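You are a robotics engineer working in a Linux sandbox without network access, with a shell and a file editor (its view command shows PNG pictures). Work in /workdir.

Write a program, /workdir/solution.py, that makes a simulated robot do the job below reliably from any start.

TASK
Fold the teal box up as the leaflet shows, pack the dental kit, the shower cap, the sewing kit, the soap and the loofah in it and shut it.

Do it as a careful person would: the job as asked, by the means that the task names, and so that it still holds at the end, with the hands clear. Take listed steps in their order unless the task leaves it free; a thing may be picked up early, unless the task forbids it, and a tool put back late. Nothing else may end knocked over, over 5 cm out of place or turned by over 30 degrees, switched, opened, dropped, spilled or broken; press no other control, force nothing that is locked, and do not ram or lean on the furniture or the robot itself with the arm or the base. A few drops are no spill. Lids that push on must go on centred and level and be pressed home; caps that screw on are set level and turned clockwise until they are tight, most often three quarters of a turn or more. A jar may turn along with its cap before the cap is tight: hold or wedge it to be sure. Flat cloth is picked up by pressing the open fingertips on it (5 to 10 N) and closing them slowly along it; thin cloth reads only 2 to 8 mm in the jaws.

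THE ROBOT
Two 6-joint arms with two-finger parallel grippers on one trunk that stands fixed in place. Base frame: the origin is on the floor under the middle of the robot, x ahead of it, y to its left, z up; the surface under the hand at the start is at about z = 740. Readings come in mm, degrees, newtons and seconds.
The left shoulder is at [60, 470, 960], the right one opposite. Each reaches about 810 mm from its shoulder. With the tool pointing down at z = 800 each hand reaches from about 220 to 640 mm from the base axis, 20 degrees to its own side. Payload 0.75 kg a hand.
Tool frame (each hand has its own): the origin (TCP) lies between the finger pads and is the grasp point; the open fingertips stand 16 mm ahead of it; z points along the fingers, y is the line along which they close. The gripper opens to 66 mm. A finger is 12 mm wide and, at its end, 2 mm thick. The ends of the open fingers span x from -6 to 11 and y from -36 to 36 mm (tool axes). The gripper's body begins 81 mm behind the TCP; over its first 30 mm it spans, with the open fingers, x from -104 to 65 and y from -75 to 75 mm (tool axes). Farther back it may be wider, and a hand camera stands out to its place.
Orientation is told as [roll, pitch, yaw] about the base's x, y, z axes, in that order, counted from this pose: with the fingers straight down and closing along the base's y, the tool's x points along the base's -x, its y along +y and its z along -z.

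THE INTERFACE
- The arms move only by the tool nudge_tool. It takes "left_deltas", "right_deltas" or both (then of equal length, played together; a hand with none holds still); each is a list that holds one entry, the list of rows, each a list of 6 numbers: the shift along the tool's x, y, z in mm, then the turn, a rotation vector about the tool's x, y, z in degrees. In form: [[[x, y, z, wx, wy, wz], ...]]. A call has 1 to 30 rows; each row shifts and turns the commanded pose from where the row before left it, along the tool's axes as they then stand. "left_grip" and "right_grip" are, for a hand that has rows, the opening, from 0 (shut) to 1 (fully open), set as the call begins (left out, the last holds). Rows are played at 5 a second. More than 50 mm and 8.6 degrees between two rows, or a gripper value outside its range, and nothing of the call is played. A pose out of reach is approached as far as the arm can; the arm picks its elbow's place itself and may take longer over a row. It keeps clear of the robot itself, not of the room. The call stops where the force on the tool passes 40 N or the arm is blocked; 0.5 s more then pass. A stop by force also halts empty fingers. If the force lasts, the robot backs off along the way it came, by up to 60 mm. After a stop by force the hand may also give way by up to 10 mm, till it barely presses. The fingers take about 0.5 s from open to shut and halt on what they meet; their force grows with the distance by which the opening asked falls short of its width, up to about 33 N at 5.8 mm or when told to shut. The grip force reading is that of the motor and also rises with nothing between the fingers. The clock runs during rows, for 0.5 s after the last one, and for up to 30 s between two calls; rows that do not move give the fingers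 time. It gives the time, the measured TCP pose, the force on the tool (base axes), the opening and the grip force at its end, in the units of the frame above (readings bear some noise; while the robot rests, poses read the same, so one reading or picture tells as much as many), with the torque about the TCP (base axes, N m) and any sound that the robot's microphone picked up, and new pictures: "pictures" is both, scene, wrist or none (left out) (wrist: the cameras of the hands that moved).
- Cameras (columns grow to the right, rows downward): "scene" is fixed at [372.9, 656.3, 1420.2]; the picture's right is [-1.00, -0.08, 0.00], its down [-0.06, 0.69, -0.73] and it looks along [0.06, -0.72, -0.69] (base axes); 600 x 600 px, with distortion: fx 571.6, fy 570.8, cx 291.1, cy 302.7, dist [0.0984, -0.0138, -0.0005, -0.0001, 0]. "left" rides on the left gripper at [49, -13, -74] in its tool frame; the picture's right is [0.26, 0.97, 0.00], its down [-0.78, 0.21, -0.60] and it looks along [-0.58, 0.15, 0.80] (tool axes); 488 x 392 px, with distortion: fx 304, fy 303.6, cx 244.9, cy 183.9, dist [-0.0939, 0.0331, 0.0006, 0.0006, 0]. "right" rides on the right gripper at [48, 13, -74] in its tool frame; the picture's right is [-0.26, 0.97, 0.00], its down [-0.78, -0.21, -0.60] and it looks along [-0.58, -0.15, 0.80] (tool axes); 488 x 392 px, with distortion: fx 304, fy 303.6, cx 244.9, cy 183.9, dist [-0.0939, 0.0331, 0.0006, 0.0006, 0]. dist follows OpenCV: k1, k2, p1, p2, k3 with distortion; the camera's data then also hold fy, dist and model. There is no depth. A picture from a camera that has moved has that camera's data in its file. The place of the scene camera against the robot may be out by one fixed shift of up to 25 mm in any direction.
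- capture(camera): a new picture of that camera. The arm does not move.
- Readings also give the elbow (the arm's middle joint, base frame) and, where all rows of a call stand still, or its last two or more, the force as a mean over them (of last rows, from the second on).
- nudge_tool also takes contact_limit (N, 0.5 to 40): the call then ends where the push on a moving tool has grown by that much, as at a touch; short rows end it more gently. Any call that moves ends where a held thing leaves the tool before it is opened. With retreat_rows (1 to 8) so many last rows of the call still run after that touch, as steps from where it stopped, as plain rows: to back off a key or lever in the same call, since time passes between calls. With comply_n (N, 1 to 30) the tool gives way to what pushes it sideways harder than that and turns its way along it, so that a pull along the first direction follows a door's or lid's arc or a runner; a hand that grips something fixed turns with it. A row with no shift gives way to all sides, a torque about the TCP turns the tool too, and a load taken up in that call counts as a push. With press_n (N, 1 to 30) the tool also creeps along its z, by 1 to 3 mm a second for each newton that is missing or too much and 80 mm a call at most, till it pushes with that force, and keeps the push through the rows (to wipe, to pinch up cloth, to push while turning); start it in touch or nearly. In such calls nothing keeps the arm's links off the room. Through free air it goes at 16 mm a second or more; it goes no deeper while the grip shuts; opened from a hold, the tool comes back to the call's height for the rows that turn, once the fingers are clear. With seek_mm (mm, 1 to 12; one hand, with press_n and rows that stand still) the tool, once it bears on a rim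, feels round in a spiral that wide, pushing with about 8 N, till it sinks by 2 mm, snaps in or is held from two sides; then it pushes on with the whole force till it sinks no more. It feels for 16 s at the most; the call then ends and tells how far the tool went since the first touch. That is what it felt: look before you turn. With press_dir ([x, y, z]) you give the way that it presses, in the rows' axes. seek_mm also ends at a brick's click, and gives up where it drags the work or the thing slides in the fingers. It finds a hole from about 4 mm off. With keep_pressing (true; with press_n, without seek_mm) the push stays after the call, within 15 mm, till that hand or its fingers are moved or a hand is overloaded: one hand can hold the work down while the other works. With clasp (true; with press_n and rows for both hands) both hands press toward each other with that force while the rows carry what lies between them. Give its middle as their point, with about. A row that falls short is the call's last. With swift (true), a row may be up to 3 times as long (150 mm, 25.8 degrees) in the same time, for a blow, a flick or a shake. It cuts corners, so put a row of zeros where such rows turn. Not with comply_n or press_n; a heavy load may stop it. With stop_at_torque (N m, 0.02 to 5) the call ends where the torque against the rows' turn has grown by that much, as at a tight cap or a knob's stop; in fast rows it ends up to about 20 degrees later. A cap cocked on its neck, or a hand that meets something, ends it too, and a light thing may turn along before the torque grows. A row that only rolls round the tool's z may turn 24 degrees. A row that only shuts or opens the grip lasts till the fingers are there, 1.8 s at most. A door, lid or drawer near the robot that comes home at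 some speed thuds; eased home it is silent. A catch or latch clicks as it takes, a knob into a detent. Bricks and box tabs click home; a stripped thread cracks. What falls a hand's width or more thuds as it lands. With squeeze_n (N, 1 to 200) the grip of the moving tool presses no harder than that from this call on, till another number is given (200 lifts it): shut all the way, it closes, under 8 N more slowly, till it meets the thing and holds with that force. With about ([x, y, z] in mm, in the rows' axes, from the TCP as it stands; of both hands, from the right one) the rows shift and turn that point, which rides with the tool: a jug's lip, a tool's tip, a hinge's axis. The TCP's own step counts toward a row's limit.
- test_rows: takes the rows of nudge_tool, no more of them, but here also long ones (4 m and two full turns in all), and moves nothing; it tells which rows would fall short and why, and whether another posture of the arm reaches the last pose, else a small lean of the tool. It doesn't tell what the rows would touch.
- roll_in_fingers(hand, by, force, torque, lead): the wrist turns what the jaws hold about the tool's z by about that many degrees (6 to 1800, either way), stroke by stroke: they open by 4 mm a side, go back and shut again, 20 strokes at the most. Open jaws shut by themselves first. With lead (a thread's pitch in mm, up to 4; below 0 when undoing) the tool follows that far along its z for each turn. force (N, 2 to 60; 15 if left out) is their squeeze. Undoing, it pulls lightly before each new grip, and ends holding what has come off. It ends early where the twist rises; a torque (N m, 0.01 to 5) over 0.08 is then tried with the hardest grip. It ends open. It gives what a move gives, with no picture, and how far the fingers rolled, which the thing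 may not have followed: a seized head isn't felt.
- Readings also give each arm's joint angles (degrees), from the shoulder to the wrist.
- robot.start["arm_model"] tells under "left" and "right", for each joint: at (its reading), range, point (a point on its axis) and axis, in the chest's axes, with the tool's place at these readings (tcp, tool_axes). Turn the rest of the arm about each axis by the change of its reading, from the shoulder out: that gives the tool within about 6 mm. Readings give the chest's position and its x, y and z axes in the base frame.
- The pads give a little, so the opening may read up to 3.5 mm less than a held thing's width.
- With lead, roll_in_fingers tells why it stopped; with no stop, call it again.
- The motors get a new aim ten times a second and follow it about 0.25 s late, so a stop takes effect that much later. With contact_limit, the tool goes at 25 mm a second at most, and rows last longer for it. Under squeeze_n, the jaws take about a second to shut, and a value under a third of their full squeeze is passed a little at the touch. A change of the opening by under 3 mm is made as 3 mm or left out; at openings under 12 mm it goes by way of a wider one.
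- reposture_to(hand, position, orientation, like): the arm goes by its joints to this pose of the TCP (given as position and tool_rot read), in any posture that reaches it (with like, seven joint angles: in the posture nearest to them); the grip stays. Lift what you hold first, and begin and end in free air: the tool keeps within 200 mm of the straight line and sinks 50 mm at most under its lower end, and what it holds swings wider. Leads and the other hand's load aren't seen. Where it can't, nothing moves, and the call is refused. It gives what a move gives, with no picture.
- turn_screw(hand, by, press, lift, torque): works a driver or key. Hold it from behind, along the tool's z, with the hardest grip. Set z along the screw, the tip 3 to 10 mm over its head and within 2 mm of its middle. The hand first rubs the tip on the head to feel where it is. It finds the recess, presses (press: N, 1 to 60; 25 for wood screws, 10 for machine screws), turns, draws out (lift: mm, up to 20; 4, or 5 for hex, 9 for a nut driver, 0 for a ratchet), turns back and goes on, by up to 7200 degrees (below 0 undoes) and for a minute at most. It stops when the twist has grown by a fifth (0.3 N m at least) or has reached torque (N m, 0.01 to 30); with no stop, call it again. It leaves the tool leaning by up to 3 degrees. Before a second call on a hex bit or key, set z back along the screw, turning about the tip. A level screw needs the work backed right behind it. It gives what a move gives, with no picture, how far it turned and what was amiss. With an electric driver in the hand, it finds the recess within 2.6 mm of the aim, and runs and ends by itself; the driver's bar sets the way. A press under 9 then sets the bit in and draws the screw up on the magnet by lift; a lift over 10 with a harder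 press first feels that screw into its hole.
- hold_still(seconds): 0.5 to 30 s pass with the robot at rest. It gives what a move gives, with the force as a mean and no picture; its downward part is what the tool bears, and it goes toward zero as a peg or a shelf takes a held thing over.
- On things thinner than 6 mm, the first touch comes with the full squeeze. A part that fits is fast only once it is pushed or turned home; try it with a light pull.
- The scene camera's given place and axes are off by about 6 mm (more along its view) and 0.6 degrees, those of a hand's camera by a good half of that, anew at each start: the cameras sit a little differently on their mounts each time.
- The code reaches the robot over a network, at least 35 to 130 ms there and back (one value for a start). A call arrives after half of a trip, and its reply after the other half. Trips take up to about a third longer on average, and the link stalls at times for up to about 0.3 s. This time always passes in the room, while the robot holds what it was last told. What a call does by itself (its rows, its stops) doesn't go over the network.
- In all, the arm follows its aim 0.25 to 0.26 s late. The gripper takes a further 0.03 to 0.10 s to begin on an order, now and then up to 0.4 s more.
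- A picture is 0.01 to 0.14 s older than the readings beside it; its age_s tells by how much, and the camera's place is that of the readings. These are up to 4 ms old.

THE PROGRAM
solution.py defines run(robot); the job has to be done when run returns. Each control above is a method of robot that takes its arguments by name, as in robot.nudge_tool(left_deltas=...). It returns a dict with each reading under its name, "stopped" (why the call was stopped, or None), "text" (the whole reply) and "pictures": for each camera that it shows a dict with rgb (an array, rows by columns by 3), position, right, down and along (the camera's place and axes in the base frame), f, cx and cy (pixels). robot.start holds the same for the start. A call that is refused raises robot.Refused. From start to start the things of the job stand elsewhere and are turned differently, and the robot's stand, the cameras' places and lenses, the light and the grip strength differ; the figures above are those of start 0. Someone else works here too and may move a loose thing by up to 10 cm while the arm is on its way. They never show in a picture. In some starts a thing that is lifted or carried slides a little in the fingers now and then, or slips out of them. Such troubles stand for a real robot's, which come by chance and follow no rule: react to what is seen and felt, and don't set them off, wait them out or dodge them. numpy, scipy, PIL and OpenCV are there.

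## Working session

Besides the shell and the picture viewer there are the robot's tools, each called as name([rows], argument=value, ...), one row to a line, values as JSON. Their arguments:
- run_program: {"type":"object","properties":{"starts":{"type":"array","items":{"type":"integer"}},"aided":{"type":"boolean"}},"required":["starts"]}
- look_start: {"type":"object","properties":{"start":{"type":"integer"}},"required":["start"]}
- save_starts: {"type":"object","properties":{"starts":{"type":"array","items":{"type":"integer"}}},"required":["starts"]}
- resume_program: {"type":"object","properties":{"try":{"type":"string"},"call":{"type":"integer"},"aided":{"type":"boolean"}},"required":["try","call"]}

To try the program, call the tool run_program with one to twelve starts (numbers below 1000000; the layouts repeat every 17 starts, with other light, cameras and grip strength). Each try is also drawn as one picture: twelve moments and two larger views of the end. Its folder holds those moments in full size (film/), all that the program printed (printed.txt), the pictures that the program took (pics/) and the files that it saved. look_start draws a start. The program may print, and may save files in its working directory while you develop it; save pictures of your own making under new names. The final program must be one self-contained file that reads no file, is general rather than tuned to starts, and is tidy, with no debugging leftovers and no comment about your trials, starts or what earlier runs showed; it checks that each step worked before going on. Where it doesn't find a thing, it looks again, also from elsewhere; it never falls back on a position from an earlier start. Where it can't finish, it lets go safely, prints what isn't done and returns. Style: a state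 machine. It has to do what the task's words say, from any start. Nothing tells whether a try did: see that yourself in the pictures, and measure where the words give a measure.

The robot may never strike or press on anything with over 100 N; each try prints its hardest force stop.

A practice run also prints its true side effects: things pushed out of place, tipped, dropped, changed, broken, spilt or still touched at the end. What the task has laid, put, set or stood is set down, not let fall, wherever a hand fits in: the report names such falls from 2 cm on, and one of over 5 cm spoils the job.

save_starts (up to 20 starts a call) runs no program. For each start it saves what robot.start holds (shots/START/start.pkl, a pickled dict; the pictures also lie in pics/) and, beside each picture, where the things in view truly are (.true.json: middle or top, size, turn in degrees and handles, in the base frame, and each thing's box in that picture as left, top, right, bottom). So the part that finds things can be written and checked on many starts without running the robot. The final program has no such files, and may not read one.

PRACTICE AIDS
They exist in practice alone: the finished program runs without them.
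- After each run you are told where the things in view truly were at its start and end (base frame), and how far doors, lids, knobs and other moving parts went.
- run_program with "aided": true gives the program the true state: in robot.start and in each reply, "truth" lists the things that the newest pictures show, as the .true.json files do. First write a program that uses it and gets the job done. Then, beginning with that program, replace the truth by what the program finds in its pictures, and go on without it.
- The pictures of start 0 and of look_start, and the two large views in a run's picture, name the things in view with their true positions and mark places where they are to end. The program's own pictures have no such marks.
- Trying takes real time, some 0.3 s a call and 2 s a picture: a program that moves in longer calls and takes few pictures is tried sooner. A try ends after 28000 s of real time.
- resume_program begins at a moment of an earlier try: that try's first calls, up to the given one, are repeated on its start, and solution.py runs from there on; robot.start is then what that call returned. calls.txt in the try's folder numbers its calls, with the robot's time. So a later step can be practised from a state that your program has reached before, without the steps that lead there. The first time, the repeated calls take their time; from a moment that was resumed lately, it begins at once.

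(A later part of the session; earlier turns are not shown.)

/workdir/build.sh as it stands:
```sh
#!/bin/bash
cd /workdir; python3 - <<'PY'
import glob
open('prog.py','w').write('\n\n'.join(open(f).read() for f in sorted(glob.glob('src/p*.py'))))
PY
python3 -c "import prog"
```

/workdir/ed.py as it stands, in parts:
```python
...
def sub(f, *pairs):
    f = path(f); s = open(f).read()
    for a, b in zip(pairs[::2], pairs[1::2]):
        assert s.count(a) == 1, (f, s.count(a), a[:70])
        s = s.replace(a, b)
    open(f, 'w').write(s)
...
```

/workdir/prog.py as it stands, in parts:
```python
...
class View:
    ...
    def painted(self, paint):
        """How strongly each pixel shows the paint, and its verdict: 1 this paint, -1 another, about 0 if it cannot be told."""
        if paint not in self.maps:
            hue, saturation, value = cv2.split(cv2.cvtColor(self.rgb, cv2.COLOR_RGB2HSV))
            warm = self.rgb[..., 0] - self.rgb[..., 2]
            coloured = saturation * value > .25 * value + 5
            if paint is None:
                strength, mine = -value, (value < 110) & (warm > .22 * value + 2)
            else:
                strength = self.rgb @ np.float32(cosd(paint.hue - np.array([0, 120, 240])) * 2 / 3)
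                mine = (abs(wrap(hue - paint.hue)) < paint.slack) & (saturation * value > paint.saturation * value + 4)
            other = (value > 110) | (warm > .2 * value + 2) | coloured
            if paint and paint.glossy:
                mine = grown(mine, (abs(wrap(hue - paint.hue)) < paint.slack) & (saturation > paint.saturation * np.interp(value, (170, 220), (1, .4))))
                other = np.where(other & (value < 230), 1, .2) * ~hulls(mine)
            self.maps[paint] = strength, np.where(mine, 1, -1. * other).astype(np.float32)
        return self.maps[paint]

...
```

```bash
cd /workdir && cat src/p4*; cat devjob.py rec.py
```

```text
# ------------------------------------------------------------------ moving

MID = (0, 0, TIP)
NO_LOAD = (0, 0, 0, *MID)
LEEWAYS = (22, 13, 6)


class Arm:
    """Turns wanted true tool poses and pushes into commands for soft joints with friction."""
    FRICTION = np.array([.17, .71, .48, .2, .23, .19])
    SAG = np.array([0, -.16, -.07, -.3, -.5, 0])
    STIFFNESS = np.radians([90, 255, 250, 45, 70, 20]) * 1000

    def __init__(self, name, reading):
        self.name = name
        self.offsets = np.zeros(6)
        self.opening = OPEN
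        self.read(reading)
        self.restart()
        self.command = self.setpoint(self.aim, self.load)

    def read(self, reading):
        turn = Rotation.from_euler('xyz', reading[self.name + '_tool_rot'], degrees=True).as_matrix()
        self.reported = rigid(reading[self.name + '_position'], turn) @ DOWN
        self.q = ik(self.name, self.reported)
        self.width = reading[self.name + '_gripper_width']
        self.force = np.linalg.norm(reading[self.name + '_wrist_force'])

    def restart(self):
        """After a stop the robot goes on from where it is, and makes up for most of its sag."""
        self.command, self.sure = fk(self.name, self.q + .62 * self.give(self.q, np.array(NO_LOAD))), False
        self.aim = self.pose()
        self.bias = np.zeros(3)
        self.way = np.zeros(6)
        self.load = np.array(NO_LOAD, float)
        self.last = self.q.copy()

    def fall_short(self, before, asked, mm):
        """A call ends with the first row that a hand cannot reach, so many mm short of it."""
        back = untwist(inv(asked) @ before)
        self.command, self.sure = asked @ twist(back * mm / max(norm(back[:3]), mm, 1)), False
        self.aim = self.pose()

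    def pose(self):
        return fk(self.name, self.q + self.offsets)

    def error(self):
        return self.pose()[:3, 3] - self.aim[:3, 3]

    def trim(self):
        """Makes up for the error that the tool has in free air."""
        self.bias = self.bias - np.clip(self.error(), -6, 6)

    def give(self, q, load):
        """How far the joints yield to the arm's weight and to a load (force, point in the tool frame) that it pushes with."""
        waist, elbow, fore, wrist, tool = links(self.name, q)
        points = np.array([F[:3, 3] for F in (waist, waist, elbow, fore, fore, fore)])
        axes = np.array([F[:3, k] for F, k in ((waist, 2), (waist, 1), (waist, 1), (fore, 2), (fore, 1), (tool, 2))])
        masses = ((points[0] + points[2]) / 2, .8, 2), ((points[2] + points[3]) / 2, .7, 3), (points[3] + tool[:3, :3] @ [-6, 0, 80], .8, 6)
        weight = sum(kg * np.cross(at - points, [0, 0, -9.81e-3]) * (np.arange(6) < n)[:, None] for at, kg, n in masses)
        return np.cross(axes, apply(tool, load[3:]) - points) @ load[:3] / self.STIFFNESS + self.SAG * (weight * axes).sum(1)

    def setpoint(self, M, load):
        """The command that brings the tool to M while it pushes with a load."""
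        q = ik(self.name, shift(*self.bias) @ M)
        give = self.give(q, load)
        q -= self.offsets
        moved = abs(q - self.last) > .06
        self.way = np.where(moved, np.sign(q - self.last), self.way)
        self.last = np.where(moved, q, self.last)
        return fk(self.name, q + give + self.FRICTION * self.way)

    def commands(self, path, load):
        """Commands along a path, over which the load changes evenly to the given one."""
        begin = self.load
        self.load = begin if load is None else np.array(load, float)
        out = [self.command]
        for i, M in enumerate(path):
            out += line(out[-1], self.setpoint(M, begin + (self.load - begin) * (i + 1) / len(path)), 49, 8.5)
        self.aim = path[-1]
        return out[1:]


def route(hand, A, B, room, wanted):
    """Rows from A to B that keep room(poses) at the wanted mm, or at what the ends have; None if there are none."""
    rng, n = np.random.default_rng(0), np.arange(600)[:, None]
    wild, inclined = rng.uniform(.3, 1.3, n.shape) * (n >= 5), n >= 200
    lifts = rng.normal(size=(2, len(n), 3)) * [70, 70, 0] * inclined + np.resize([0, 40, 90, 150, 220], n.shape) * [0, 0, 1]
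    up, down = (ik(hand, shift(*lift.T[..., None] * np.linspace(0, 1, 7)) @ M) for lift, M in zip(lifts, (A, B)))
    t = np.linspace(0, 1, 25)[:, None]
    swerves = rng.normal(size=(len(n), 1, 6)) * [16, 12, 12, 20, 15, 30] * wild[:, None] * np.sin(np.pi * t)
    tries = np.concatenate([up[:, :-1], (1 - t) * up[:, -1:] + t * down[:, -1:] + swerves, down[:, -2::-1]], 1)
    poses = fk(hand, tries)
    turn = np.degrees(np.arccos(np.clip((np.einsum('...ij,...ij', poses[:, 1:, :3, :3], poses[:, :-1, :3, :3]) - 1) / 2, -1, 1)))
    rows = np.cumsum(np.c_[np.zeros(len(tries)), np.maximum(norm(np.diff(poses[..., :3, 3], axis=1)) / 42, turn / 7.6) + 1e-6], 1)
    first, last = room(np.array([A, B]))
    need = np.minimum(wanted, np.minimum(first + 3 * rows, last + 3 * (rows[:, -1:] - rows)) - 2)
    for batch in np.split(np.lexsort([rows[:, -1], inclined[:, 0]]), [2, 12, 50, 200, 300, 450]):
        for k in batch[(room(poses[batch]) >= need[batch]).all(1)][:1]:
            at = np.linspace(0, rows[k, -1], int(rows[k, -1]) + 2)[1:]
            return list(fk(hand, np.column_stack([np.interp(at, rows[k], q) for q in tries[k].T])))


class Hands:
    """Both arms, with the cameras."""

    def __init__(self, robot):
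        self.robot = robot
        self.arm = {h: Arm(h, robot.start) for h in HANDS}
        self.cargo = {h: np.zeros((0, 4)) for h in HANDS}
        self.clicks = 0
        self.take(robot.start)
        self.mount = {v.camera: v.mount for v in self.views if v.camera in HANDS}

    def take(self, reply):
        self.clicks += reply['text'].count('click')
        if 'left_position' in reply:
            self.readings = reply
            for arm in self.arm.values():
                arm.read(reply)
        self.views = [View(c, p, self.arm.get(c)) for c, p in (reply.get('pictures') or {}).items()]
        return reply

    def capture(self, *cameras):
        views = []
        for camera in cameras:
            self.take(self.robot.capture(camera=camera))
            views += self.views
        return views

    def laden(self, hand):
        return len(self.cargo[hand]) > 0 and self.arm[hand].width > 10

    def settle(self, hand):
        """Rows are relative, and stops change the robot's command; in free air a move by the joints sets it anew."""
        arm = self.arm[hand]
        if arm.sure and norm(arm.error()) < 5:
            return
        turn = Rotation.from_matrix((arm.command @ DOWN)[:3, :3]).as_euler('xyz', degrees=True)
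        with contextlib.suppress(self.robot.Refused):
            self.take(self.robot.reposture_to(hand=hand, position=arm.command[:3, 3].tolist(), orientation=turn.tolist(),
                                              like=self.readings[hand + '_joint angles']))
            arm.sure = True

    def move(self, paths, loads={}, grips={}, **options):
        """Plays a path for each given hand; raises Blocked where the robot stops."""
        commands = {h: self.arm[h].commands(path, loads.get(h)) for h, path in paths.items()}
        n = max(map(len, commands.values()))
        for i in range(0, n, 30):
            args = {k: v for k, v in options.items() if v is not None}
            played = {h: [self.arm[h].command] + (c + c[-1:] * (n - len(c)))[i:i + 30] for h, c in commands.items()}
            for h, c in played.items():
                arm = self.arm[h]
                args[h + '_deltas'] = [[untwist(inv(A) @ B).tolist() for A, B in zip(c, c[1:])]]
                arm.command = c[-1]
                if grips.get(h) is not None:
                    args[h + '_grip'] = grips[h] / OPEN
                    arm.opening = grips[h]
            reply = self.take(self.robot.nudge_tool(**args))
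            if reply['stopped']:
                for arm in self.arm.values():
                    arm.restart()
                raise Blocked(reply['stopped'])
            short = re.search(r'(\w+) hand out of reach.*?row (\d+)(?:.*?short by ([\d.]+))?', reply['text'])
            if short:
                for h, c in played.items():
                    self.arm[h].fall_short(*c[:int(short[2]) + 1][-2:], float(short[3] or 0) * (h == short[1]))
                raise Blocked('out of reach')
        return reply

    def go(self, hand, *goals, mm=25., deg=6., least=1, load=None, grip=None, **options):
        """Takes one hand through some poses in straight lines."""
        path = [self.arm[hand].aim]
        for goal in goals:
            path += line(path[-1], goal, mm, deg, least)
        return self.move({hand: path[1:]}, {hand: load}, {hand: grip}, **options)

    def lead(self, goals, loads, mm=10., least=1):
        """Takes hands in step through as many poses each."""
        poses = {h: np.array([self.arm[h].aim, *goals[h]]) for h in goals}
        counts = np.maximum(np.max([norm(np.diff(P[:, :3, 3], axis=0)) for P in poses.values()], 0) // mm + 1, least).astype(int)
        self.move({h: [M for A, B, n in zip(P, P[1:], counts) for M in line(A, B, mm, 90, n)] for h, P in poses.items()}, loads)

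    def stay(self, hand, rows, **options):
        return self.go(hand, self.arm[hand].aim, least=rows, **options)

    def room(self, hand, poses, blocks, other=None, opening=OPEN):
        """How far (mm) a hand at these poses keeps from its limits, the blocks and the other arm."""
        balls = arm_balls(hand, poses, np.r_[hand_balls(opening), self.cargo[hand]])
        room = np.minimum(reach(hand, poses, self.arm[hand].offsets) + 8, gap(balls, blocks + [TABLE_TOP]))
        if other is not None:
            room = np.minimum(room, apart(arm_balls(hand, poses), arm_balls(OTHER[hand], other)) - 6)
        return room

    def rest(self, hand, blocks):
        """A pose on the hand's own side, out of the other's way."""
        x, y, z, spin = grid((270, 330, 400), (260, 340, 420, 500), (930, 1000), range(0, 360, 30)).T
        poses = shift(x, y * np.sign(SHOULDER[hand][1]), z) @ rot('z', spin) @ DOWN
        return poses[np.argmax(np.minimum(self.room(hand, poses, blocks), 40) + y / 30 - self.effort(hand, poses) / 4)]

    def travel(self, goals, blocks, grips={}):
        """Takes one hand or both through free air to their goals, by way of their rests if need be."""
        if self.cross(goals, blocks, grips):
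            return
        for h in goals:
            self.cross({h: self.rest(h, blocks)}, blocks, {})
        if not any(self.cross(goals, blocks, grips, wanted) for wanted in LEEWAYS):
            raise Failed('no free way for the ' + ' and '.join(goals) + ' hand')

    def cross(self, goals, blocks, grips, wanted=LEEWAYS[0]):
        """Moves the hands together if they can, else in turn; tells whether there was a way."""
        now = {h: self.arm[h].aim for h in HANDS}
        opening = {h: max(self.arm[h].opening, grips.get(h, 0)) for h in HANDS}

        def way(h, other):
            if other is None or apart(arm_balls(h, goals[h]), arm_balls(OTHER[h], other)) > 8:
                return route(h, now[h], goals[h], lambda poses: self.room(h, poses, blocks, other, opening[h]), wanted)

        def plans():
            if len(goals) == 2:
                paths = {h: way(h, None) for h in HANDS}
                if all(paths.values()):
                    n = max(map(len, paths.values()))
                    balls = [arm_balls(h, np.array(p + p[-1:] * (n - len(p)))) for h, p in paths.items()]
                    room = apart(*balls)
                    if room.min() >= min(35, room[0] - 1, room[-1] - 1):
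                        yield [paths]
                for h, g in OTHER.items():
                    yield [{h: way(h, now[g])}, {g: way(g, goals[h])}]
            else:
                yield [{h: way(h, now[OTHER[h]]) for h in goals}]

        for plan in plans():
            if all(all(paths.values()) for paths in plan):
                for h in goals:
                    self.arm[h].bias = np.zeros(3)
                for paths in plan:
                    self.move({h: p + p[-1:] for h, p in paths.items()}, dict.fromkeys(paths, NO_LOAD), grips)
                    for h in paths:
                        self.settle(h)
                return True
        return False

    def outlooks(self, hand, target, distances):
        """Tool poses from which the hand's camera looks down at a point."""
        heading, lean, spin, distance = grid(range(0, 360, 45), (8, 25, 42), range(0, 360, 30), distances).T
        M = rot('z', heading) @ rot('y', lean) @ rot('z', spin) @ DOWN
        camera = M @ self.mount[hand]
        M[:, :3, 3] = target - camera[:, :3, 3] - distance[:, None] * camera[:, :3, 2]
        return M[camera[:, 2, 2] < -.55]

    def effort(self, hand, poses):
        """About how many rows it takes to get to these poses."""
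        arm = self.arm[hand]
        return (abs(ik(hand, poses) - ik(hand, arm.aim)) / [5, 5, 6, 9, 8, 8]).max(-1)
"""Development wrapper round the job: logs truth against estimates, saves and resumes."""
import sys, time, pickle, json, os, traceback
import prog, rec
from prog import *
Room.missteps = 0
CFG = json.load(open('/workdir/cfg.json'))
NAMES = {'front': 'front wall', 'top': 'wall top', 'inner': 'inner wall', 'back': 'back wall', 'right': 'right side', 'left': 'left side'}
def short(n): return ''.join(w[0] for w in n.split('_')) if '_' in n else n[:2] if n != 'left' and n != 'right' else n[0].upper()
def tname(n, truth):
    k = NAMES.get(n, n.replace('_', ' '))
    return k if k in truth else next((t for t in truth if t.endswith(k.split()[-1]) and t.startswith(k.split()[0]) or t == 'lid ' + k), k)
class Stop(Exception): pass
class Dev(Job):
    def __init__(s, r):
        s.r = r; s.troubles = 0
        if r.start.get('time', 1) > 0:
            d = min((pickle.load(open('/workdir/runs/%s.pkl' % f, 'rb')) for f in CFG['resume']), key=lambda d: sum(norm(np.subtract(t['centre'], d['truth'].get(n, t)['centre'])) for n, t in r.now.items() if 'centre' in t)); r.calls = d.pop('calls'); r.truth = d.pop('truth'); s.__dict__.update(d)
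            s.hands.robot = r; s.state = getattr(s, CFG.get('state', 'choose')); s.tries = Counter()
            s.items = {n: Item(ITEMS[n], st) for n, st in s.items.items()}
            exec(CFG.get('patch', ''))
        else: super().__init__(r)
        move = s.hands.move
        def logged(paths, loads={}, grips={}, **o):
            try: return move(paths, loads, grips, **o)
            except Blocked as b: print('      STOP', b); raise
            finally: s.show(paths)
        s.hands.move = logged
    def angles(s, now=True):
        T = s.r.now if now else s.r.truth
        return ' '.join('%s=%.0f' % (short(n), T[tname(n, T)]['now']) for n in BOX.names[1:] if abs(T.get(tname(n, T), {}).get('now', 0)) > 1.5)
    def show(s, paths):
        F = stand(s.box) if s.box is not None else np.eye(4); out = []
        if getattr(s, 'frame', None) is not None: F = F @ s.frame
        for h in paths:
            a = s.hands.arm[h]; R = s.hands.readings
            out.append('%s%s e%s F%s g%.0f' % (h[0].upper(), np.round(apply(inv(F) @ a.pose(), MID)).astype(int), np.round(a.error() @ F[:3, :3]).astype(int), np.round(np.array(R[h + '_wrist_force']) @ F[:3, :3]).astype(int), a.width))
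        b = s.r.now.get('teal box'); heard = [l for l in s.hands.readings['text'].split('\n') if 'heard' in l]
        print('     ', s.r.calls, ' '.join(' '.join(out).split()).replace('[ ', '['), b and '%d,%d,%d/%d/%d' % (*b['centre'], b['yaw'], b['tilt']), s.angles(), *heard)
    def watch_box(s, views, rivals=()):
        s.r.seen.append((s.r.calls, len(views), s.box.copy(), list(rivals), 'look')); old = s.box; ok = super().watch_box(views, rivals); d = norm((s.box - old)[[0, 1, 3]] * [1, 1, 3]); b = s.r.truth.get('teal box'); T = s.r.truth
        if b: print('   see', s.r.calls, 'box', s.box[[0, 1, 3, 4]], 'err', s.box[:2] - b['centre'][:2], '%.1f' % wrap(s.box[3] - b['yaw']), 'tilt', b['tilt'], 'moved %.0f' % d,
                    ' '.join('%s=%.0f/%.0f' % (short(n), s.box[BOX.index(n)], t) for n in BOX.names[1:] for t in [T.get(tname(n, T), {}).get('now', 0)] if max(abs(t), abs(s.box[BOX.index(n)])) > 2.5))
        if not ok: print('BOX NOT SEEN')
        return ok
    def check_box(s, views):
        s.r.seen.append((s.r.calls, len(views), s.box.copy(), [], 'check')); ok = super().check_box(views)
        if not ok: print('the box seems moved')
        return ok
    def watch_item(s, name, views, radius):
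        ok = super().watch_item(name, views, radius); t = s.r.truth.get(name); st = s.items[name].state
        print('   see', s.r.calls, name, ok, st[:4], t and ('err', st[:2] - t['centre'][:2], round((st[3] - t['yaw'] + 90) % 180 - 90, 1), t['centre'][2], t['tilt']))
        return ok
    def look_at_board(s, expected):
        super().look_at_board(expected); t = s.r.truth.get('sundries board')
        print('   see', s.r.calls, 'board', s.board[:4], t and ('err', s.board[:2] - t['centre'][:2], round((s.board[3] - t['yaw'] + 90) % 180 - 90, 1)))
    def perform(s, hand, stroke, place, press):
        s.frame = stroke.frame
        try: return super().perform(hand, stroke, place, press)
        finally: s.frame = None
    def save(s):
        d = {k: v for k, v in s.__dict__.items() if k not in ('r', 'state', 'step', 'plan', 'troubles')}
        h = s.hands; keep = h.robot, h.__dict__.pop('move'), h.views, h.readings; h.robot, h.views, h.readings = None, [], dict(h.readings, pictures={})
        d.update(calls=s.r.calls, truth=s.r.truth, items={n: i.state for n, i in s.items.items()})
        pickle.dump(d, open('job%d.pkl' % s.r.calls, 'wb')); h.robot, h.move, h.views, h.readings = keep
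    def run(s):
        t0 = time.time()
        while s.state:
            n = s.state.__name__
            if n in ('choose', 'pack'): s.save()
            if n not in ('choose', 'prepare'):
                p = s.plan if n == 'fold' else None
                print('==', s.r.calls, 't%.0f' % s.hands.readings['time'], 'real%.0f' % (time.time() - t0), n, *((s.step.name, p.hand, 'margin %.0f' % p.margin) if p else ()))
            if set(CFG.get('until', ['never'])) <= s.done or time.time() - t0 > CFG.get('real', 1e9): break
            try: s.state = s.state()
            except Failed as trouble:
                s.troubles += 1; s.state = s.recover(trouble)
            if s.troubles > CFG.get('troubles', 99) or max(v for k, v in [*s.tries.items(), ('fold', 0)] if 'fold' in k) > CFG.get('folds', 99): break
        print('== end', s.r.calls, 't%.0f' % s.hands.readings['time'], 'real%.0f' % (time.time() - t0), sorted(s.done))
def run(robot):
    r = rec.Rec(robot); out = sys.stdout; sys.stdout = open('out.txt', 'w', buffering=1)
    try: Dev(r).run()
    except Exception: traceback.print_exc(file=sys.stdout)
    finally: r.dump(); sys.stdout = out
"""Development wrapper: records replies, logs truth, saves and resumes the job."""
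import sys, pickle, time, cv2, numpy as np, traceback
np.set_printoptions(precision=1, suppress=True, linewidth=220)
class Rec:
    def __init__(s, robot):
        s.robot, s.start, s.Refused, s.log, s.truth, s.calls, s.t0 = robot, robot.start, robot.Refused, [], {}, 0, time.time()
        s.seen = []; s.keep('start', {}, robot.start)
    def keep(s, name, args, r):
        s.now = {t['name'].replace('teal box ', ''): t for t in r.get('truth') or []}; s.truth.update(s.now)
        pics = {c: dict(p, rgb=cv2.imencode('.png', p['rgb'])[1]) for c, p in (r.get('pictures') or {}).items()}
        s.log.append((s.calls, name, args, dict(r, pictures=pics), time.time() - s.t0))
    def __getattr__(s, name):
        def call(**args):
            r = getattr(s.robot, name)(**args); s.calls += 1; s.keep(name, args, r); return r
        return call
    def dump(s): pickle.dump(s.log, open('rec.pkl', 'wb')); pickle.dump(s.seen, open('seen.pkl', 'wb'))
def load(d, pics=True):
    log = pickle.load(open(f'/workdir/runs/{d}/rec.pkl', 'rb'))
    for l in log * pics:
        for p in l[3]['pictures'].values(): p['rgb'] = cv2.imdecode(p['rgb'], 1)
    return log
```

```bash
cd /workdir && cat ed.py && python3 - <<'E'
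from ed import *
sub('p3', "self.maps[paint] = strength, np.where(mine, 1, -1. * other).astype(np.float32)", "self.maps = {paint: (strength, np.where(mine, 1, -1. * other).astype(np.float32))}")
E
./build.sh && python3 mem.py
```

```text
import glob
def path(f): return glob.glob('/workdir/src/%s_*.py' % f)[0] if len(f) == 2 else '/workdir/' + f
def sub(f, *pairs):
    f = path(f); s = open(f).read()
    for a, b in zip(pairs[::2], pairs[1::2]):
        assert s.count(a) == 1, (f, s.count(a), a[:70])
        s = s.replace(a, b)
    open(f, 'w').write(s)
def block(f, start, end, new):
    f = path(f); s = open(f).read(); assert s.count(start) == 1, (f, s.count(start), start)
    i = s.index(start); j = s.index(end, i + 1) if end else len(s)
    open(f, 'w').write(s[:i] + new + s[j:])
import 88
loaded 175
views 12 [28, 32] 0.1
leaflet [33, 49] 0.5
box [33, 48] 0.2
fit [47, 52] 1.6
kit [47, 65] 0.4
dental kit [47, 65] 0.7
shower cap [47, 65] 0.9
sewing kit [47, 65] 0.9
soap [47, 65] 1.0
loofah [47, 65] 0.9
loofah [47, 70] 0.8
step [0, 52] 9.5
suits [0, 3] 0.1
chart [0, 42] 3.4
workplaces [0, 45] 8.6
tour [0, 2] 0.0
route [0, 77] 0.2
stop [0, 4] 0.0
ease [0, 5] 6.6
250
```

```bash
cd /workdir && sed -n 1,400p src/p8_job.py
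```

```text
# ------------------------------------------------------------------ the job

CARD_SQUEEZE, ITEM_SQUEEZE = 200, 10
GRIPPED = {'pinched': 8, 'gripped': 14}
SWERVES = np.array(sorted(range(-80, 81, 5), key=abs))
CLASP = 8
TRIES = 8
SLIPPED = 'the box has slipped from under the fingers'
OWN_SPACE = 620
MIDDLE = (380, 50)


class Job:
    """A state machine: each state does one thing, checks it and returns the next state."""

    def __init__(self, robot):
        self.hands, self.sight = Hands(robot), Sight()
        self.room = self.box = self.board = self.board_home = self.board_waits = None
        self.items, self.done, self.excused, self.tries = {}, set(), set(), Counter()
        self.step = self.plan = None
        self.doubted, self.piling = BOX.state(), False
        self.state = self.survey

    def run(self):
        while self.state:
            try:
                self.state = self.state()
            except Exception as trouble:
                self.state = self.recover(trouble)

    def attempt(self, what, most=TRIES):
        self.tries[what] += 1
        if self.tries[what] > most:
            raise Hopeless(what + ' keeps failing')

    # -------------------------------------------------------------- knowing what is where

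    def item_blocks(self, but=None):
        return [block for name, item in self.items.items() if name != but for block in item.shape.blocks(item.state)]

    def blocks(self, but=None):
        """All that a travelling hand has to keep clear of."""
        return self.room.fixtures + BOARD.blocks(self.board) + BOX.blocks(self.box) + self.item_blocks(but)

    def refresh_room(self):
        loose = [block for item in self.items.values() if item.state[2] < TABLE + 1 for block in item.shape.blocks(item.state)]
        self.room.board = [(stand(self.board) @ shift(z=15), np.array([90., 120, 15]))] + loose

    def floor_at(self, point, name):
        """The height of what an item at this point lies on."""
        packed = [item for other, item in self.items.items() if other != name and other in self.done and item.state[2] < TABLE + 4]
        under = [state[2] + shape.thick for shape, state in [(BOARD, self.board), (BOX, self.box)] + packed if shape.bears(state, point)]
        return max(under, default=TABLE)

    def tour(self, target, blocks, been, distances=(330, 420), peering=False):
        """Pictures of a point from hand poses unlike those in been; peering ones look past the box, or steeply into it."""
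        goals = {}
        for h in HANDS[::-1]:
            poses = self.hands.outlooks(h, target, distances)
            poses = poses[self.hands.room(h, poses, blocks, goals.get(OTHER[h])) > 35]
            if len(poses):
                q = ik(h, poses) * [1, 1, 1, 1, 1, .5]
                novelty = np.min([norm(q - p) for p in been[h]], 0) if been.setdefault(h, []) else 0
                score, cameras = novelty - 2 * self.hands.effort(h, poses), poses @ self.hands.mount[h]
                if peering:
                    score -= 150 * BOX.covers(BOX.frames(self.box), target + [0, 0, 15], cameras[:, :3, 3] - target)
                    score -= BOX.bears(self.box, target) * np.degrees(np.arccos(-cameras[:, 2, 2]))
                k = np.argmax(score)
                goals[h] = poses[k]
                been[h].append(q[k])
            else:
                goals[h] = self.hands.rest(h, blocks)
        self.hands.travel(goals, blocks, dict.fromkeys(goals, OPEN))
        return self.hands.capture(*goals)

    def bends(self, state):
        latched = state[BOX.index('front')] == 90 and (self.hands.clicks or 'tabs' in self.done)
        return bends(state, TRAY * bool(latched) + ['back'] * bool('back' in self.done and state[4]))

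    def check_box(self, views):
        """Whether these views agree that the box lies where it was seen last; one place is doubted only once."""
        state = self.sight.follow(BOX, views, self.box, 130, 30)[0]
        here, there = self.sight.agreement(BOX, views, [self.box, state])
        if offset(state, self.box) < 20 or there < here + max(.15 * abs(here), 15) or offset(self.doubted, self.box) < 10:
            return True
        self.doubted = self.box
        return False

    def watch_box(self, views, rivals=()):
        """Follows the box into these views, and tells whether it was seen; rivals are other shapes that it may have taken."""
        def likeliest(*places):
            states = [np.r_[place[:4], form[4:]] for form in (self.box, *rivals) for place in places]
            return states[np.argmax(self.sight.agreement(BOX, views, states) + 15 * (np.arange(len(states)) < len(places)))]

        state = likeliest(self.box)
        for _ in range(1 + bool(rivals)):
            state = likeliest(self.sight.follow(BOX, views, state, 130, 30, self.bends(state))[0], state)
        state, _, points = self.sight.fit(BOX, views, state, BOX.modes(x=3, y=3, yaw=1) + self.bends(state), (12, 8, 5, 3, 3))
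        if points > 65:
            self.place_box(state)
        return points > 65

    def place_box(self, state):
        """Notes a new state of the box; what is packed goes along."""
        for name, (shape, place) in self.items.items():
            if BOX.bears(self.box, place[:3]) and not BOARD.bears(self.board, place[:3]):
                self.items[name] = Item(shape, carried(place, self.box, state))
        self.box = state

    def imagine(self, box, board):
        """The job as it would be with the box and the board in these states."""
        then = copy.copy(self)
        then.board = board
        then.items = {name: Item(shape, carried(state, self.board, board) if BOARD.bears(self.board, state[:3]) else state)
                      for name, (shape, state) in self.items.items()}
        then.place_box(box)
        return then

    def look_at_box(self, point=(0, 0, 0), rivals=()):
        """Looks at a point in the frame of the box with all cameras and, if the box is not there, over the whole table."""
        lids = [BOX.blocks(np.r_[self.box[:4], form[4:]], set(BOX.names) - {'lid', 'flap'}) for form in rivals if form[BOX.index('lid')] > 5]
        blocks, been = sum(lids, self.blocks()), {}
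        views = self.tour(apply(stand(self.box), point), blocks, been) + self.hands.capture('scene')
        while not self.watch_box(views, rivals):
            self.attempt('finding the box')
            views = views[-3:] + self.tour(np.r_[MIDDLE, TABLE], blocks, been) + self.hands.capture('scene')
            found = [self.sight.find(BOX, views, np.r_[MIDDLE, TABLE, yaw, form[4:]], 350, 30, 18)[0]
                     for form in rockings(self.box) for yaw in range(0, 360, 60)]
            self.place_box(found[np.argmax(self.sight.agreement(BOX, views, found))])

    def watch_item(self, name, views, radius):
        """Follows an item into these views; tells whether it was seen."""
        shape, state = self.items[name]
        yaw, period = state[3], 90 if np.ptp(shape.size[:2]) < 5 else 180
        self.sight.screen = BOX.frames(self.box)
        for radius in (radius, 10):
            state, _, points = self.sight.follow(shape, views, state, radius, 90)
            state[2:4] = self.floor_at(state[:3], name), yaw + (state[3] - yaw + period / 2) % period - period / 2
        if points >= 14:
            self.items[name] = Item(shape, state)
        return points >= 14

    def look_at_board(self, expected):
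        """Follows the board, which has gone where most of the items on it have gone."""
        views = self.tour(np.r_[expected, TABLE], self.blocks(), {}, peering=True) + self.hands.capture('scene')
        before, borne = self.board, {name: item for name, item in self.items.items() if BOARD.bears(self.board, item.state[:3])}
        seen = [name for name in borne if self.watch_item(name, views, 160)]
        guesses = [carried(before, borne[name].state, self.items[name].state) for name in seen]
        if len(guesses) < 3:
            guesses.append(self.sight.follow(BOARD, views, np.r_[expected, self.board[2:]], 80, 20)[0])
        guess = np.median(guesses, 0) if len(guesses) > 2 else guesses[np.argmax(self.sight.agreement(BOARD, views, guesses))]
        self.board = self.sight.fit(BOARD, views, guess, BOARD.modes(x=5, y=5, yaw=3), (12, 8, 5, 3))[0]
        self.items.update({name: Item(shape, carried(state, before, self.board)) for name, (shape, state) in borne.items() if name not in seen})
        for name in self.unpacked():
            self.watch_item(name, views, 10)
        self.refresh_room()

    # -------------------------------------------------------------- states

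    def survey(self):
        """Finds leaflet, blank, board and items, and calibrates arms and cameras on the blank's outline."""
        self.attempt('the survey', 3)
        hands, sight = self.hands, self.sight
        views = hands.capture(*HANDS, 'scene') if self.tries['the survey'] > 1 else hands.views
        leaflet = sight.find_leaflet(views, np.array([650, 50, TABLE, -90]), 560, 90)[0]
        box = sight.find(BOX, views, BOX.state(x=MIDDLE[0], y=MIDDLE[1]), 330, 180, 22)[0]
        unknown = walls(np.eye(4), dict.fromkeys(range(-90, 91, 30), OWN_SPACE))
        blocks = leaflet_blocks(stand(leaflet), 40) + [(shift(z=TABLE), np.array([2000, 2000, 50]))] + unknown
        been = {}
        for y in (0, -200, 50, -330, -100):
            views = views + self.tour(apply(stand(box), (0, y, 0)), blocks, been, (260, 340, 420))
        views = [v for v in views if v.camera != 'scene'] + hands.capture('scene')
        box = sight.find(BOX, views, box, 130, 30, 14)[0]
        box, _, points = sight.fit(BOX, views, box, BOX.modes(x=30, y=30, yaw=5), (40, 30, 20, 14, 10, 7, 5, 3, 3), True)
        if points < 300:
            raise Failed('the blank is not clearly seen')
        for h, arm in hands.arm.items():
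            arm.offsets = sight.errors[h][6:]
            arm.aim, arm.last = arm.pose(), arm.q
        leaflet = sight.find_leaflet(views, leaflet, 45, 10)[0]
        kit = sight.find(ITEMS['dental kit'], views, BOARD.state(x=450, y=-50, z=TABLE + BOARD.thick), 500, 90, 14)[0]
        views += self.tour(kit[:3], blocks, been)
        self.box, self.board, self.items = box, BOARD.state(kit, z=TABLE), {name: Item(shape, kit) for name, shape in ITEMS.items()}
        for radius in (260, 10):
            unseen = [name for name in ITEMS if not self.watch_item(name, views, radius)]
            if unseen:
                raise Failed('not found: ' + ', '.join(unseen))
            x, y = np.mean([item.state[:2] for item in self.items.values()], 0)
            self.board = sight.follow(BOARD, views, BOARD.state(self.board, x=x, y=y), 60, 90)[0]
        self.board_home = self.board.copy()
        things = [shape.rim_points(shape.frames(state)) for shape, state in ((BOX, self.box), (BOARD, self.board))]
        desk = sight.find_desk(views, np.r_[(leaflet + box[:4])[:3] / 2, leaflet[3] + 90], things)
        self.room = Room(desk, leaflet, {h: arm.offsets for h, arm in hands.arm.items()})
        self.refresh_room()
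        return self.choose

    def choose(self):
        """Decides what comes next."""
        stages = [[name for name in stage if name not in self.done] for stage in STAGES]
        self.queue = [stage for stage in stages if stage] + [['shut']]
        if len(self.queue) > 1:
            return self.prepare
        if self.box[4]:
            return self.set_out
        if self.board_due():
            return self.put_board_back
        if self.unpacked():
            return self.pack
        return self.finish if 'shut' in self.done else self.prepare

    def unpacked(self):
        return [name for name in ITEMS if name not in self.done]

    def stowed(self, name):
        """Whether an item lies well in the box; after some tries, less will do."""
        return in_box(self.items[name], self.box, 12 if name in self.excused or self.tries['packing the ' + name] > 4 else 1)

    def board_due(self):
        """Whether the board has been moved for something that is done now."""
        return self.board_waits is not None and self.board_waits <= self.done

    def prepare(self):
        """Looks for a fold of the present stage that can be made where the box lies."""
        for name in self.queue[0]:
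            self.step = Step(name, self.box)
            self.step.vary(self.tries['getting to ' + name] // 2, self.tries[SLIPPED])
            self.plan = abs(self.step.before[4] - self.box[4]) < 15 and self.room.suits(self.step, stand(self.box))
            if self.plan:
                return self.inspect if name == 'shut' and 'inspection' not in self.done else self.fold
        return self.move_box

    def move_box(self):
        """Takes the box to a place where the next folds can be made."""
        self.attempt('moving the box for ' + self.queue[0][0], 7)
        steps, state = [], self.box
        for name in sum(self.queue, [])[:4]:
            steps.append(Step(name, state))
            state = steps[-1].after
        tilt = steps[0].before[4]
        later = list(itertools.takewhile(lambda step: bool(step.before[4]) == bool(tilt), steps[1:]))
        chart = Chart(self.room, BOX.state(self.box, tilt=max(tilt, self.box[4])))
        if self.bring_box(chart, self.room.ranked(self.room.workplaces(steps[0], chart), later, chart), tilt):
            return self.choose
        return self.make_room

    def set_out(self):
        """Lays the box down where items can be brought to it and, if it may be, where it can be shut."""
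        def serving(goals):
            useless = []
            for k in goals:
                x, y, yaw = row = chart.rows[k]
                if len(useless) < 25 and not any(norm((row - other) * [1, 1, 2]) < 50 for other in useless):
                    if self.imagine(BOX.state(self.box, x=x, y=y, yaw=yaw, tilt=0), board).next_item():
                        yield k
                    else:
                        useless.append(row)

        self.attempt('moving the box for packing', 9)
        chart, shut = Chart(self.room, self.box), Step('shut', self.box)
        board = self.board_home if self.board_due() else self.board
        level = self.room.roomy(tipping(self.box, 0)[:0:-3], chart)[0]
        if self.board_waits is not None:
            self.room.board += BOARD.blocks(self.board_home)
        fitting, values = self.room.roomy([shut.before], chart)
        fitting, values = (a[np.isin(fitting, level)][:4000] for a in (fitting, values))
        for name, weight in zip(self.unpacked(), (120, 40, 40, 40, 40)):
            values = values + weight * self.imagine(self.box, board).ease(name, places_of(chart.rows[fitting]))
        rated = sorted(zip(values, fitting), reverse=True)
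        goals = self.room.ranked(rated[:250], [shut], chart) + [k for _, k in rated[250:]]
        self.refresh_room()
        if self.bring_box(chart, serving(goals), 0) or self.box[4] and self.bring_box(chart, goals[:15] + list(level), 0):
            return self.choose
        if self.box[4]:
            raise Hopeless('no place for packing')
        self.piling = True
        return self.choose if self.next_item() else self.dislodge

    def bring_box(self, chart, goals, tilt):
        """Takes the box to the first of the goals that it can be brought to; tells whether there was one."""
        for way in map(chart.way, itertools.islice(goals, 40)):
            if chart.walled:
                legs = self.room.legs(tipping(self.box, way[0][4])[:-1] + way + tipping(way[-1], tilt)[1:])
            else:
                spots = apply(stand(self.box), grid(range(-60, 61, 30), range(-60, 61, 30), [3]))
                drag = self.room.slide(spots, shift(*(np.array(way) - way[0]).T[:3]), self.room.board, lambda P: 99 * (slippery(P) | snagging(P)))
                legs = drag and len(way) > 1 and [(*leg, way) for leg in drag.items()]
            for hand, path, states in legs or []:
                self.pinch_along(hand, path, states) if chart.walled else self.slide_along({hand: path}, 14, 5)
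                self.place_box(states[-1])
                self.look_at_box((0, 130 * bool(self.box[4]), 0), rockings(self.box))
            if legs:
                return True
        return False

    def make_room(self):
        """Pushes the board away from the box till the folds are made."""
        x, y = self.board[:2] - self.box[:2]
        self.board_waits = set(sum(self.queue[:-1] or self.queue, [])) | (self.board_waits or set())
        if not self.shift_board(np.arange(max(120 - norm((self.board - self.board_home)[:2]), 40), 30, -20), atand(y, x) + SWERVES):
            raise Hopeless('no place for the fold ' + self.queue[0][0])
        return self.choose

    def fetch_board(self):
        """Pushes the board so that an item on it comes within reach."""
        name = self.unpacked()[0]
        self.board_waits = {name}
        if self.shift_board((70, 95, 120, 45), range(0, 360, 15), (0, -25, 25), lambda then: then.within_reach(name) > AMPLE - 4):
            return self.review
        if not self.stand_off():
            raise Hopeless('the ' + name + ' is out of reach')
        return self.fetch_board

    def put_board_back(self):
        """Pushes the board home: straight, with the box out of the way, by way of another place, or once the box is shut."""
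        self.attempt('putting the board back')
        self.look_at_board(self.board[:2])
        if self.push_board(self.board_home, 15) < 35:
            self.board_waits = None
        elif not self.stand_off() and not self.shift_board((40, 70, 100), range(0, 360, 15), (self.board_home[3] - self.board[3], 0)):
            self.board_waits = {'shut'}
        return self.review

    def stand_off(self):
        """Takes the box farther from the board's home; tells whether that could be done."""
        chart, rim = Chart(self.room, self.box), BOX.rim_points(BOX.frames(unplaced(self.box)))[::13]
        far = np.minimum(norm((apply(places_of(chart.rows), rim) - self.board_home[:3])[..., :2]).min(1), 260)
        goals = [k for k in self.room.roomy([self.box], chart)[0] if far[k] > far[0] + 30][:400]
        return self.bring_box(chart, sorted(goals, key=lambda k: chart.far[k] / 30 - far[k]), 0)

    def shift_board(self, distances, headings, turns=(0,), helps=bool):
        """Pushes the board to the first place that helps and from which it can be pushed home; tells whether there was one."""
        def moved(turn, distance, heading):
            return self.imagine(self.box, self.board + [distance * cosd(heading), distance * sind(heading), 0, turn, 0])

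        @functools.cache
        def useful(way):
            then = moved(*way)
            return self.room.inside(then.board[:3]) > 70 and self.push_toward(then.board, BOX.blocks(self.box), 20, 0) and helps(then)

        self.attempt('moving the board', 12)
        self.look_at_board(self.board[:2])
        for doubt, way in itertools.product((1, .6, .3), itertools.product(turns, distances, headings)):
            if (useful(way) and all(moved(*way + doubt * off).push_toward(self.board_home, [], 0, 15) for off in grid((-10, 10), [15], [0]))
                    and all(moved(*way + doubt * off).push_toward(self.board_home, [], 0, 30, True) for off in grid([0], [0], (-15, 15)))):
                goal, awkward = moved(*way).board, [name for name in self.unpacked() if self.within_reach(name) < ENOUGH]
                self.push_board(goal, 35)
                if not (helps(self) and self.push_toward(self.board_home, [], 0, 15)):
                    self.push_board(goal, 12)
                self.board_waits |= {name for name in awkward if self.within_reach(name) > ENOUGH + 3}
                return True
        return False

    def push_toward(self, goal, blocks, clearance, widest, rough=False):
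        """The push that takes the board nearest to a state and keeps it clear of the blocks; a rough one may turn it or end early."""
        x, y = goal[:2] - self.board[:2]
        ways, obstacles = grid(SWERVES[abs(SWERVES) <= widest], (1, .75, .5) if rough else [1]), self.item_blocks() + blocks
        for swerve, share in sorted(ways, key=lambda way: np.hypot(sind(way[0]), (1 - way[1]) * cosd(way[0]))):
            heading, distance = atand(y, x) + swerve, np.hypot(x, y) * cosd(swerve) * share
            end = np.r_[self.board[:2] + distance * cosd(heading - np.array([0, 90])), goal[2:]]
            if gap((BOARD.rim_points(BOARD.frames(end)), 0), self.room.fixtures + blocks) > clearance:
                push = (not swerve and self.room.clasp(BOARD, self.board, end, obstacles)
                        or distance > 12 and self.room.shove(BOARD, self.board, heading, distance, obstacles, goal[3] - self.board[3], 16 * rough))
                if push:
                    return push

    def push_board(self, goal, tolerance):
        """Pushes the board as near to a state as it can be brought, with one hand only half a long way at a time; tells how far off it still is."""
        def amiss():
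            return max(norm(goal[:2] - self.board[:2]), 1.5 * abs(goal[3] - self.board[3]))

        for _ in range(5):
            box = BOX.blocks(self.box)
            push = amiss() > tolerance and (self.push_toward(goal, box, -1, 25) or self.push_toward(goal, box, -1, 45, True))
            if not push:
                break
            loose = norm(goal[:2] - self.board[:2]) * (len(push) == 1)
            self.slide_along({hand: path[:5] if loose > 85 else path for hand, path in push.items()}, 3, 3, 6 if loose > 45 else 15)
            self.look_at_board(goal[:2])
        return amiss()

    def fold(self):
        """Makes the planned fold, with the other hand holding the box down."""
        step, plan, hands = self.step, self.plan, self.hands
        self.attempt('getting to ' + step.name, 3 * TRIES)
        worker, holder = plan.hand, OTHER[plan.hand]
        goals = {worker: stand(self.box) @ poses_of(plan.stroke)[0]}
        if step.press:
            goals[holder] = stand(self.box) @ shift(z=30) @ plan.hold
        self.approach(goals, {worker: plan.stroke.moves[0].grip, holder: 0}, stand(self.box) @ poses_of(plan.stroke))
        if not self.check_box(hands.capture(*goals, 'scene')):
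            return self.review
        self.attempt('the fold ' + step.name)
        self.done.discard('inspection')
        if step.press:
            self.hold_down(holder, stand(self.box) @ plan.hold, step.press, step.tolerance)
        close = self.sight.fit(BOX, hands.capture(worker), self.box, BOX.modes(x=2, y=2, yaw=.6) + self.bends(self.box), (10, 6, 4, 3))[0]
        place, after = stand(close if offset(close, self.box) < 5 else self.box), step.after
        try:
            reached = self.perform(worker, plan.stroke, place, step.press)
            if reached:
```

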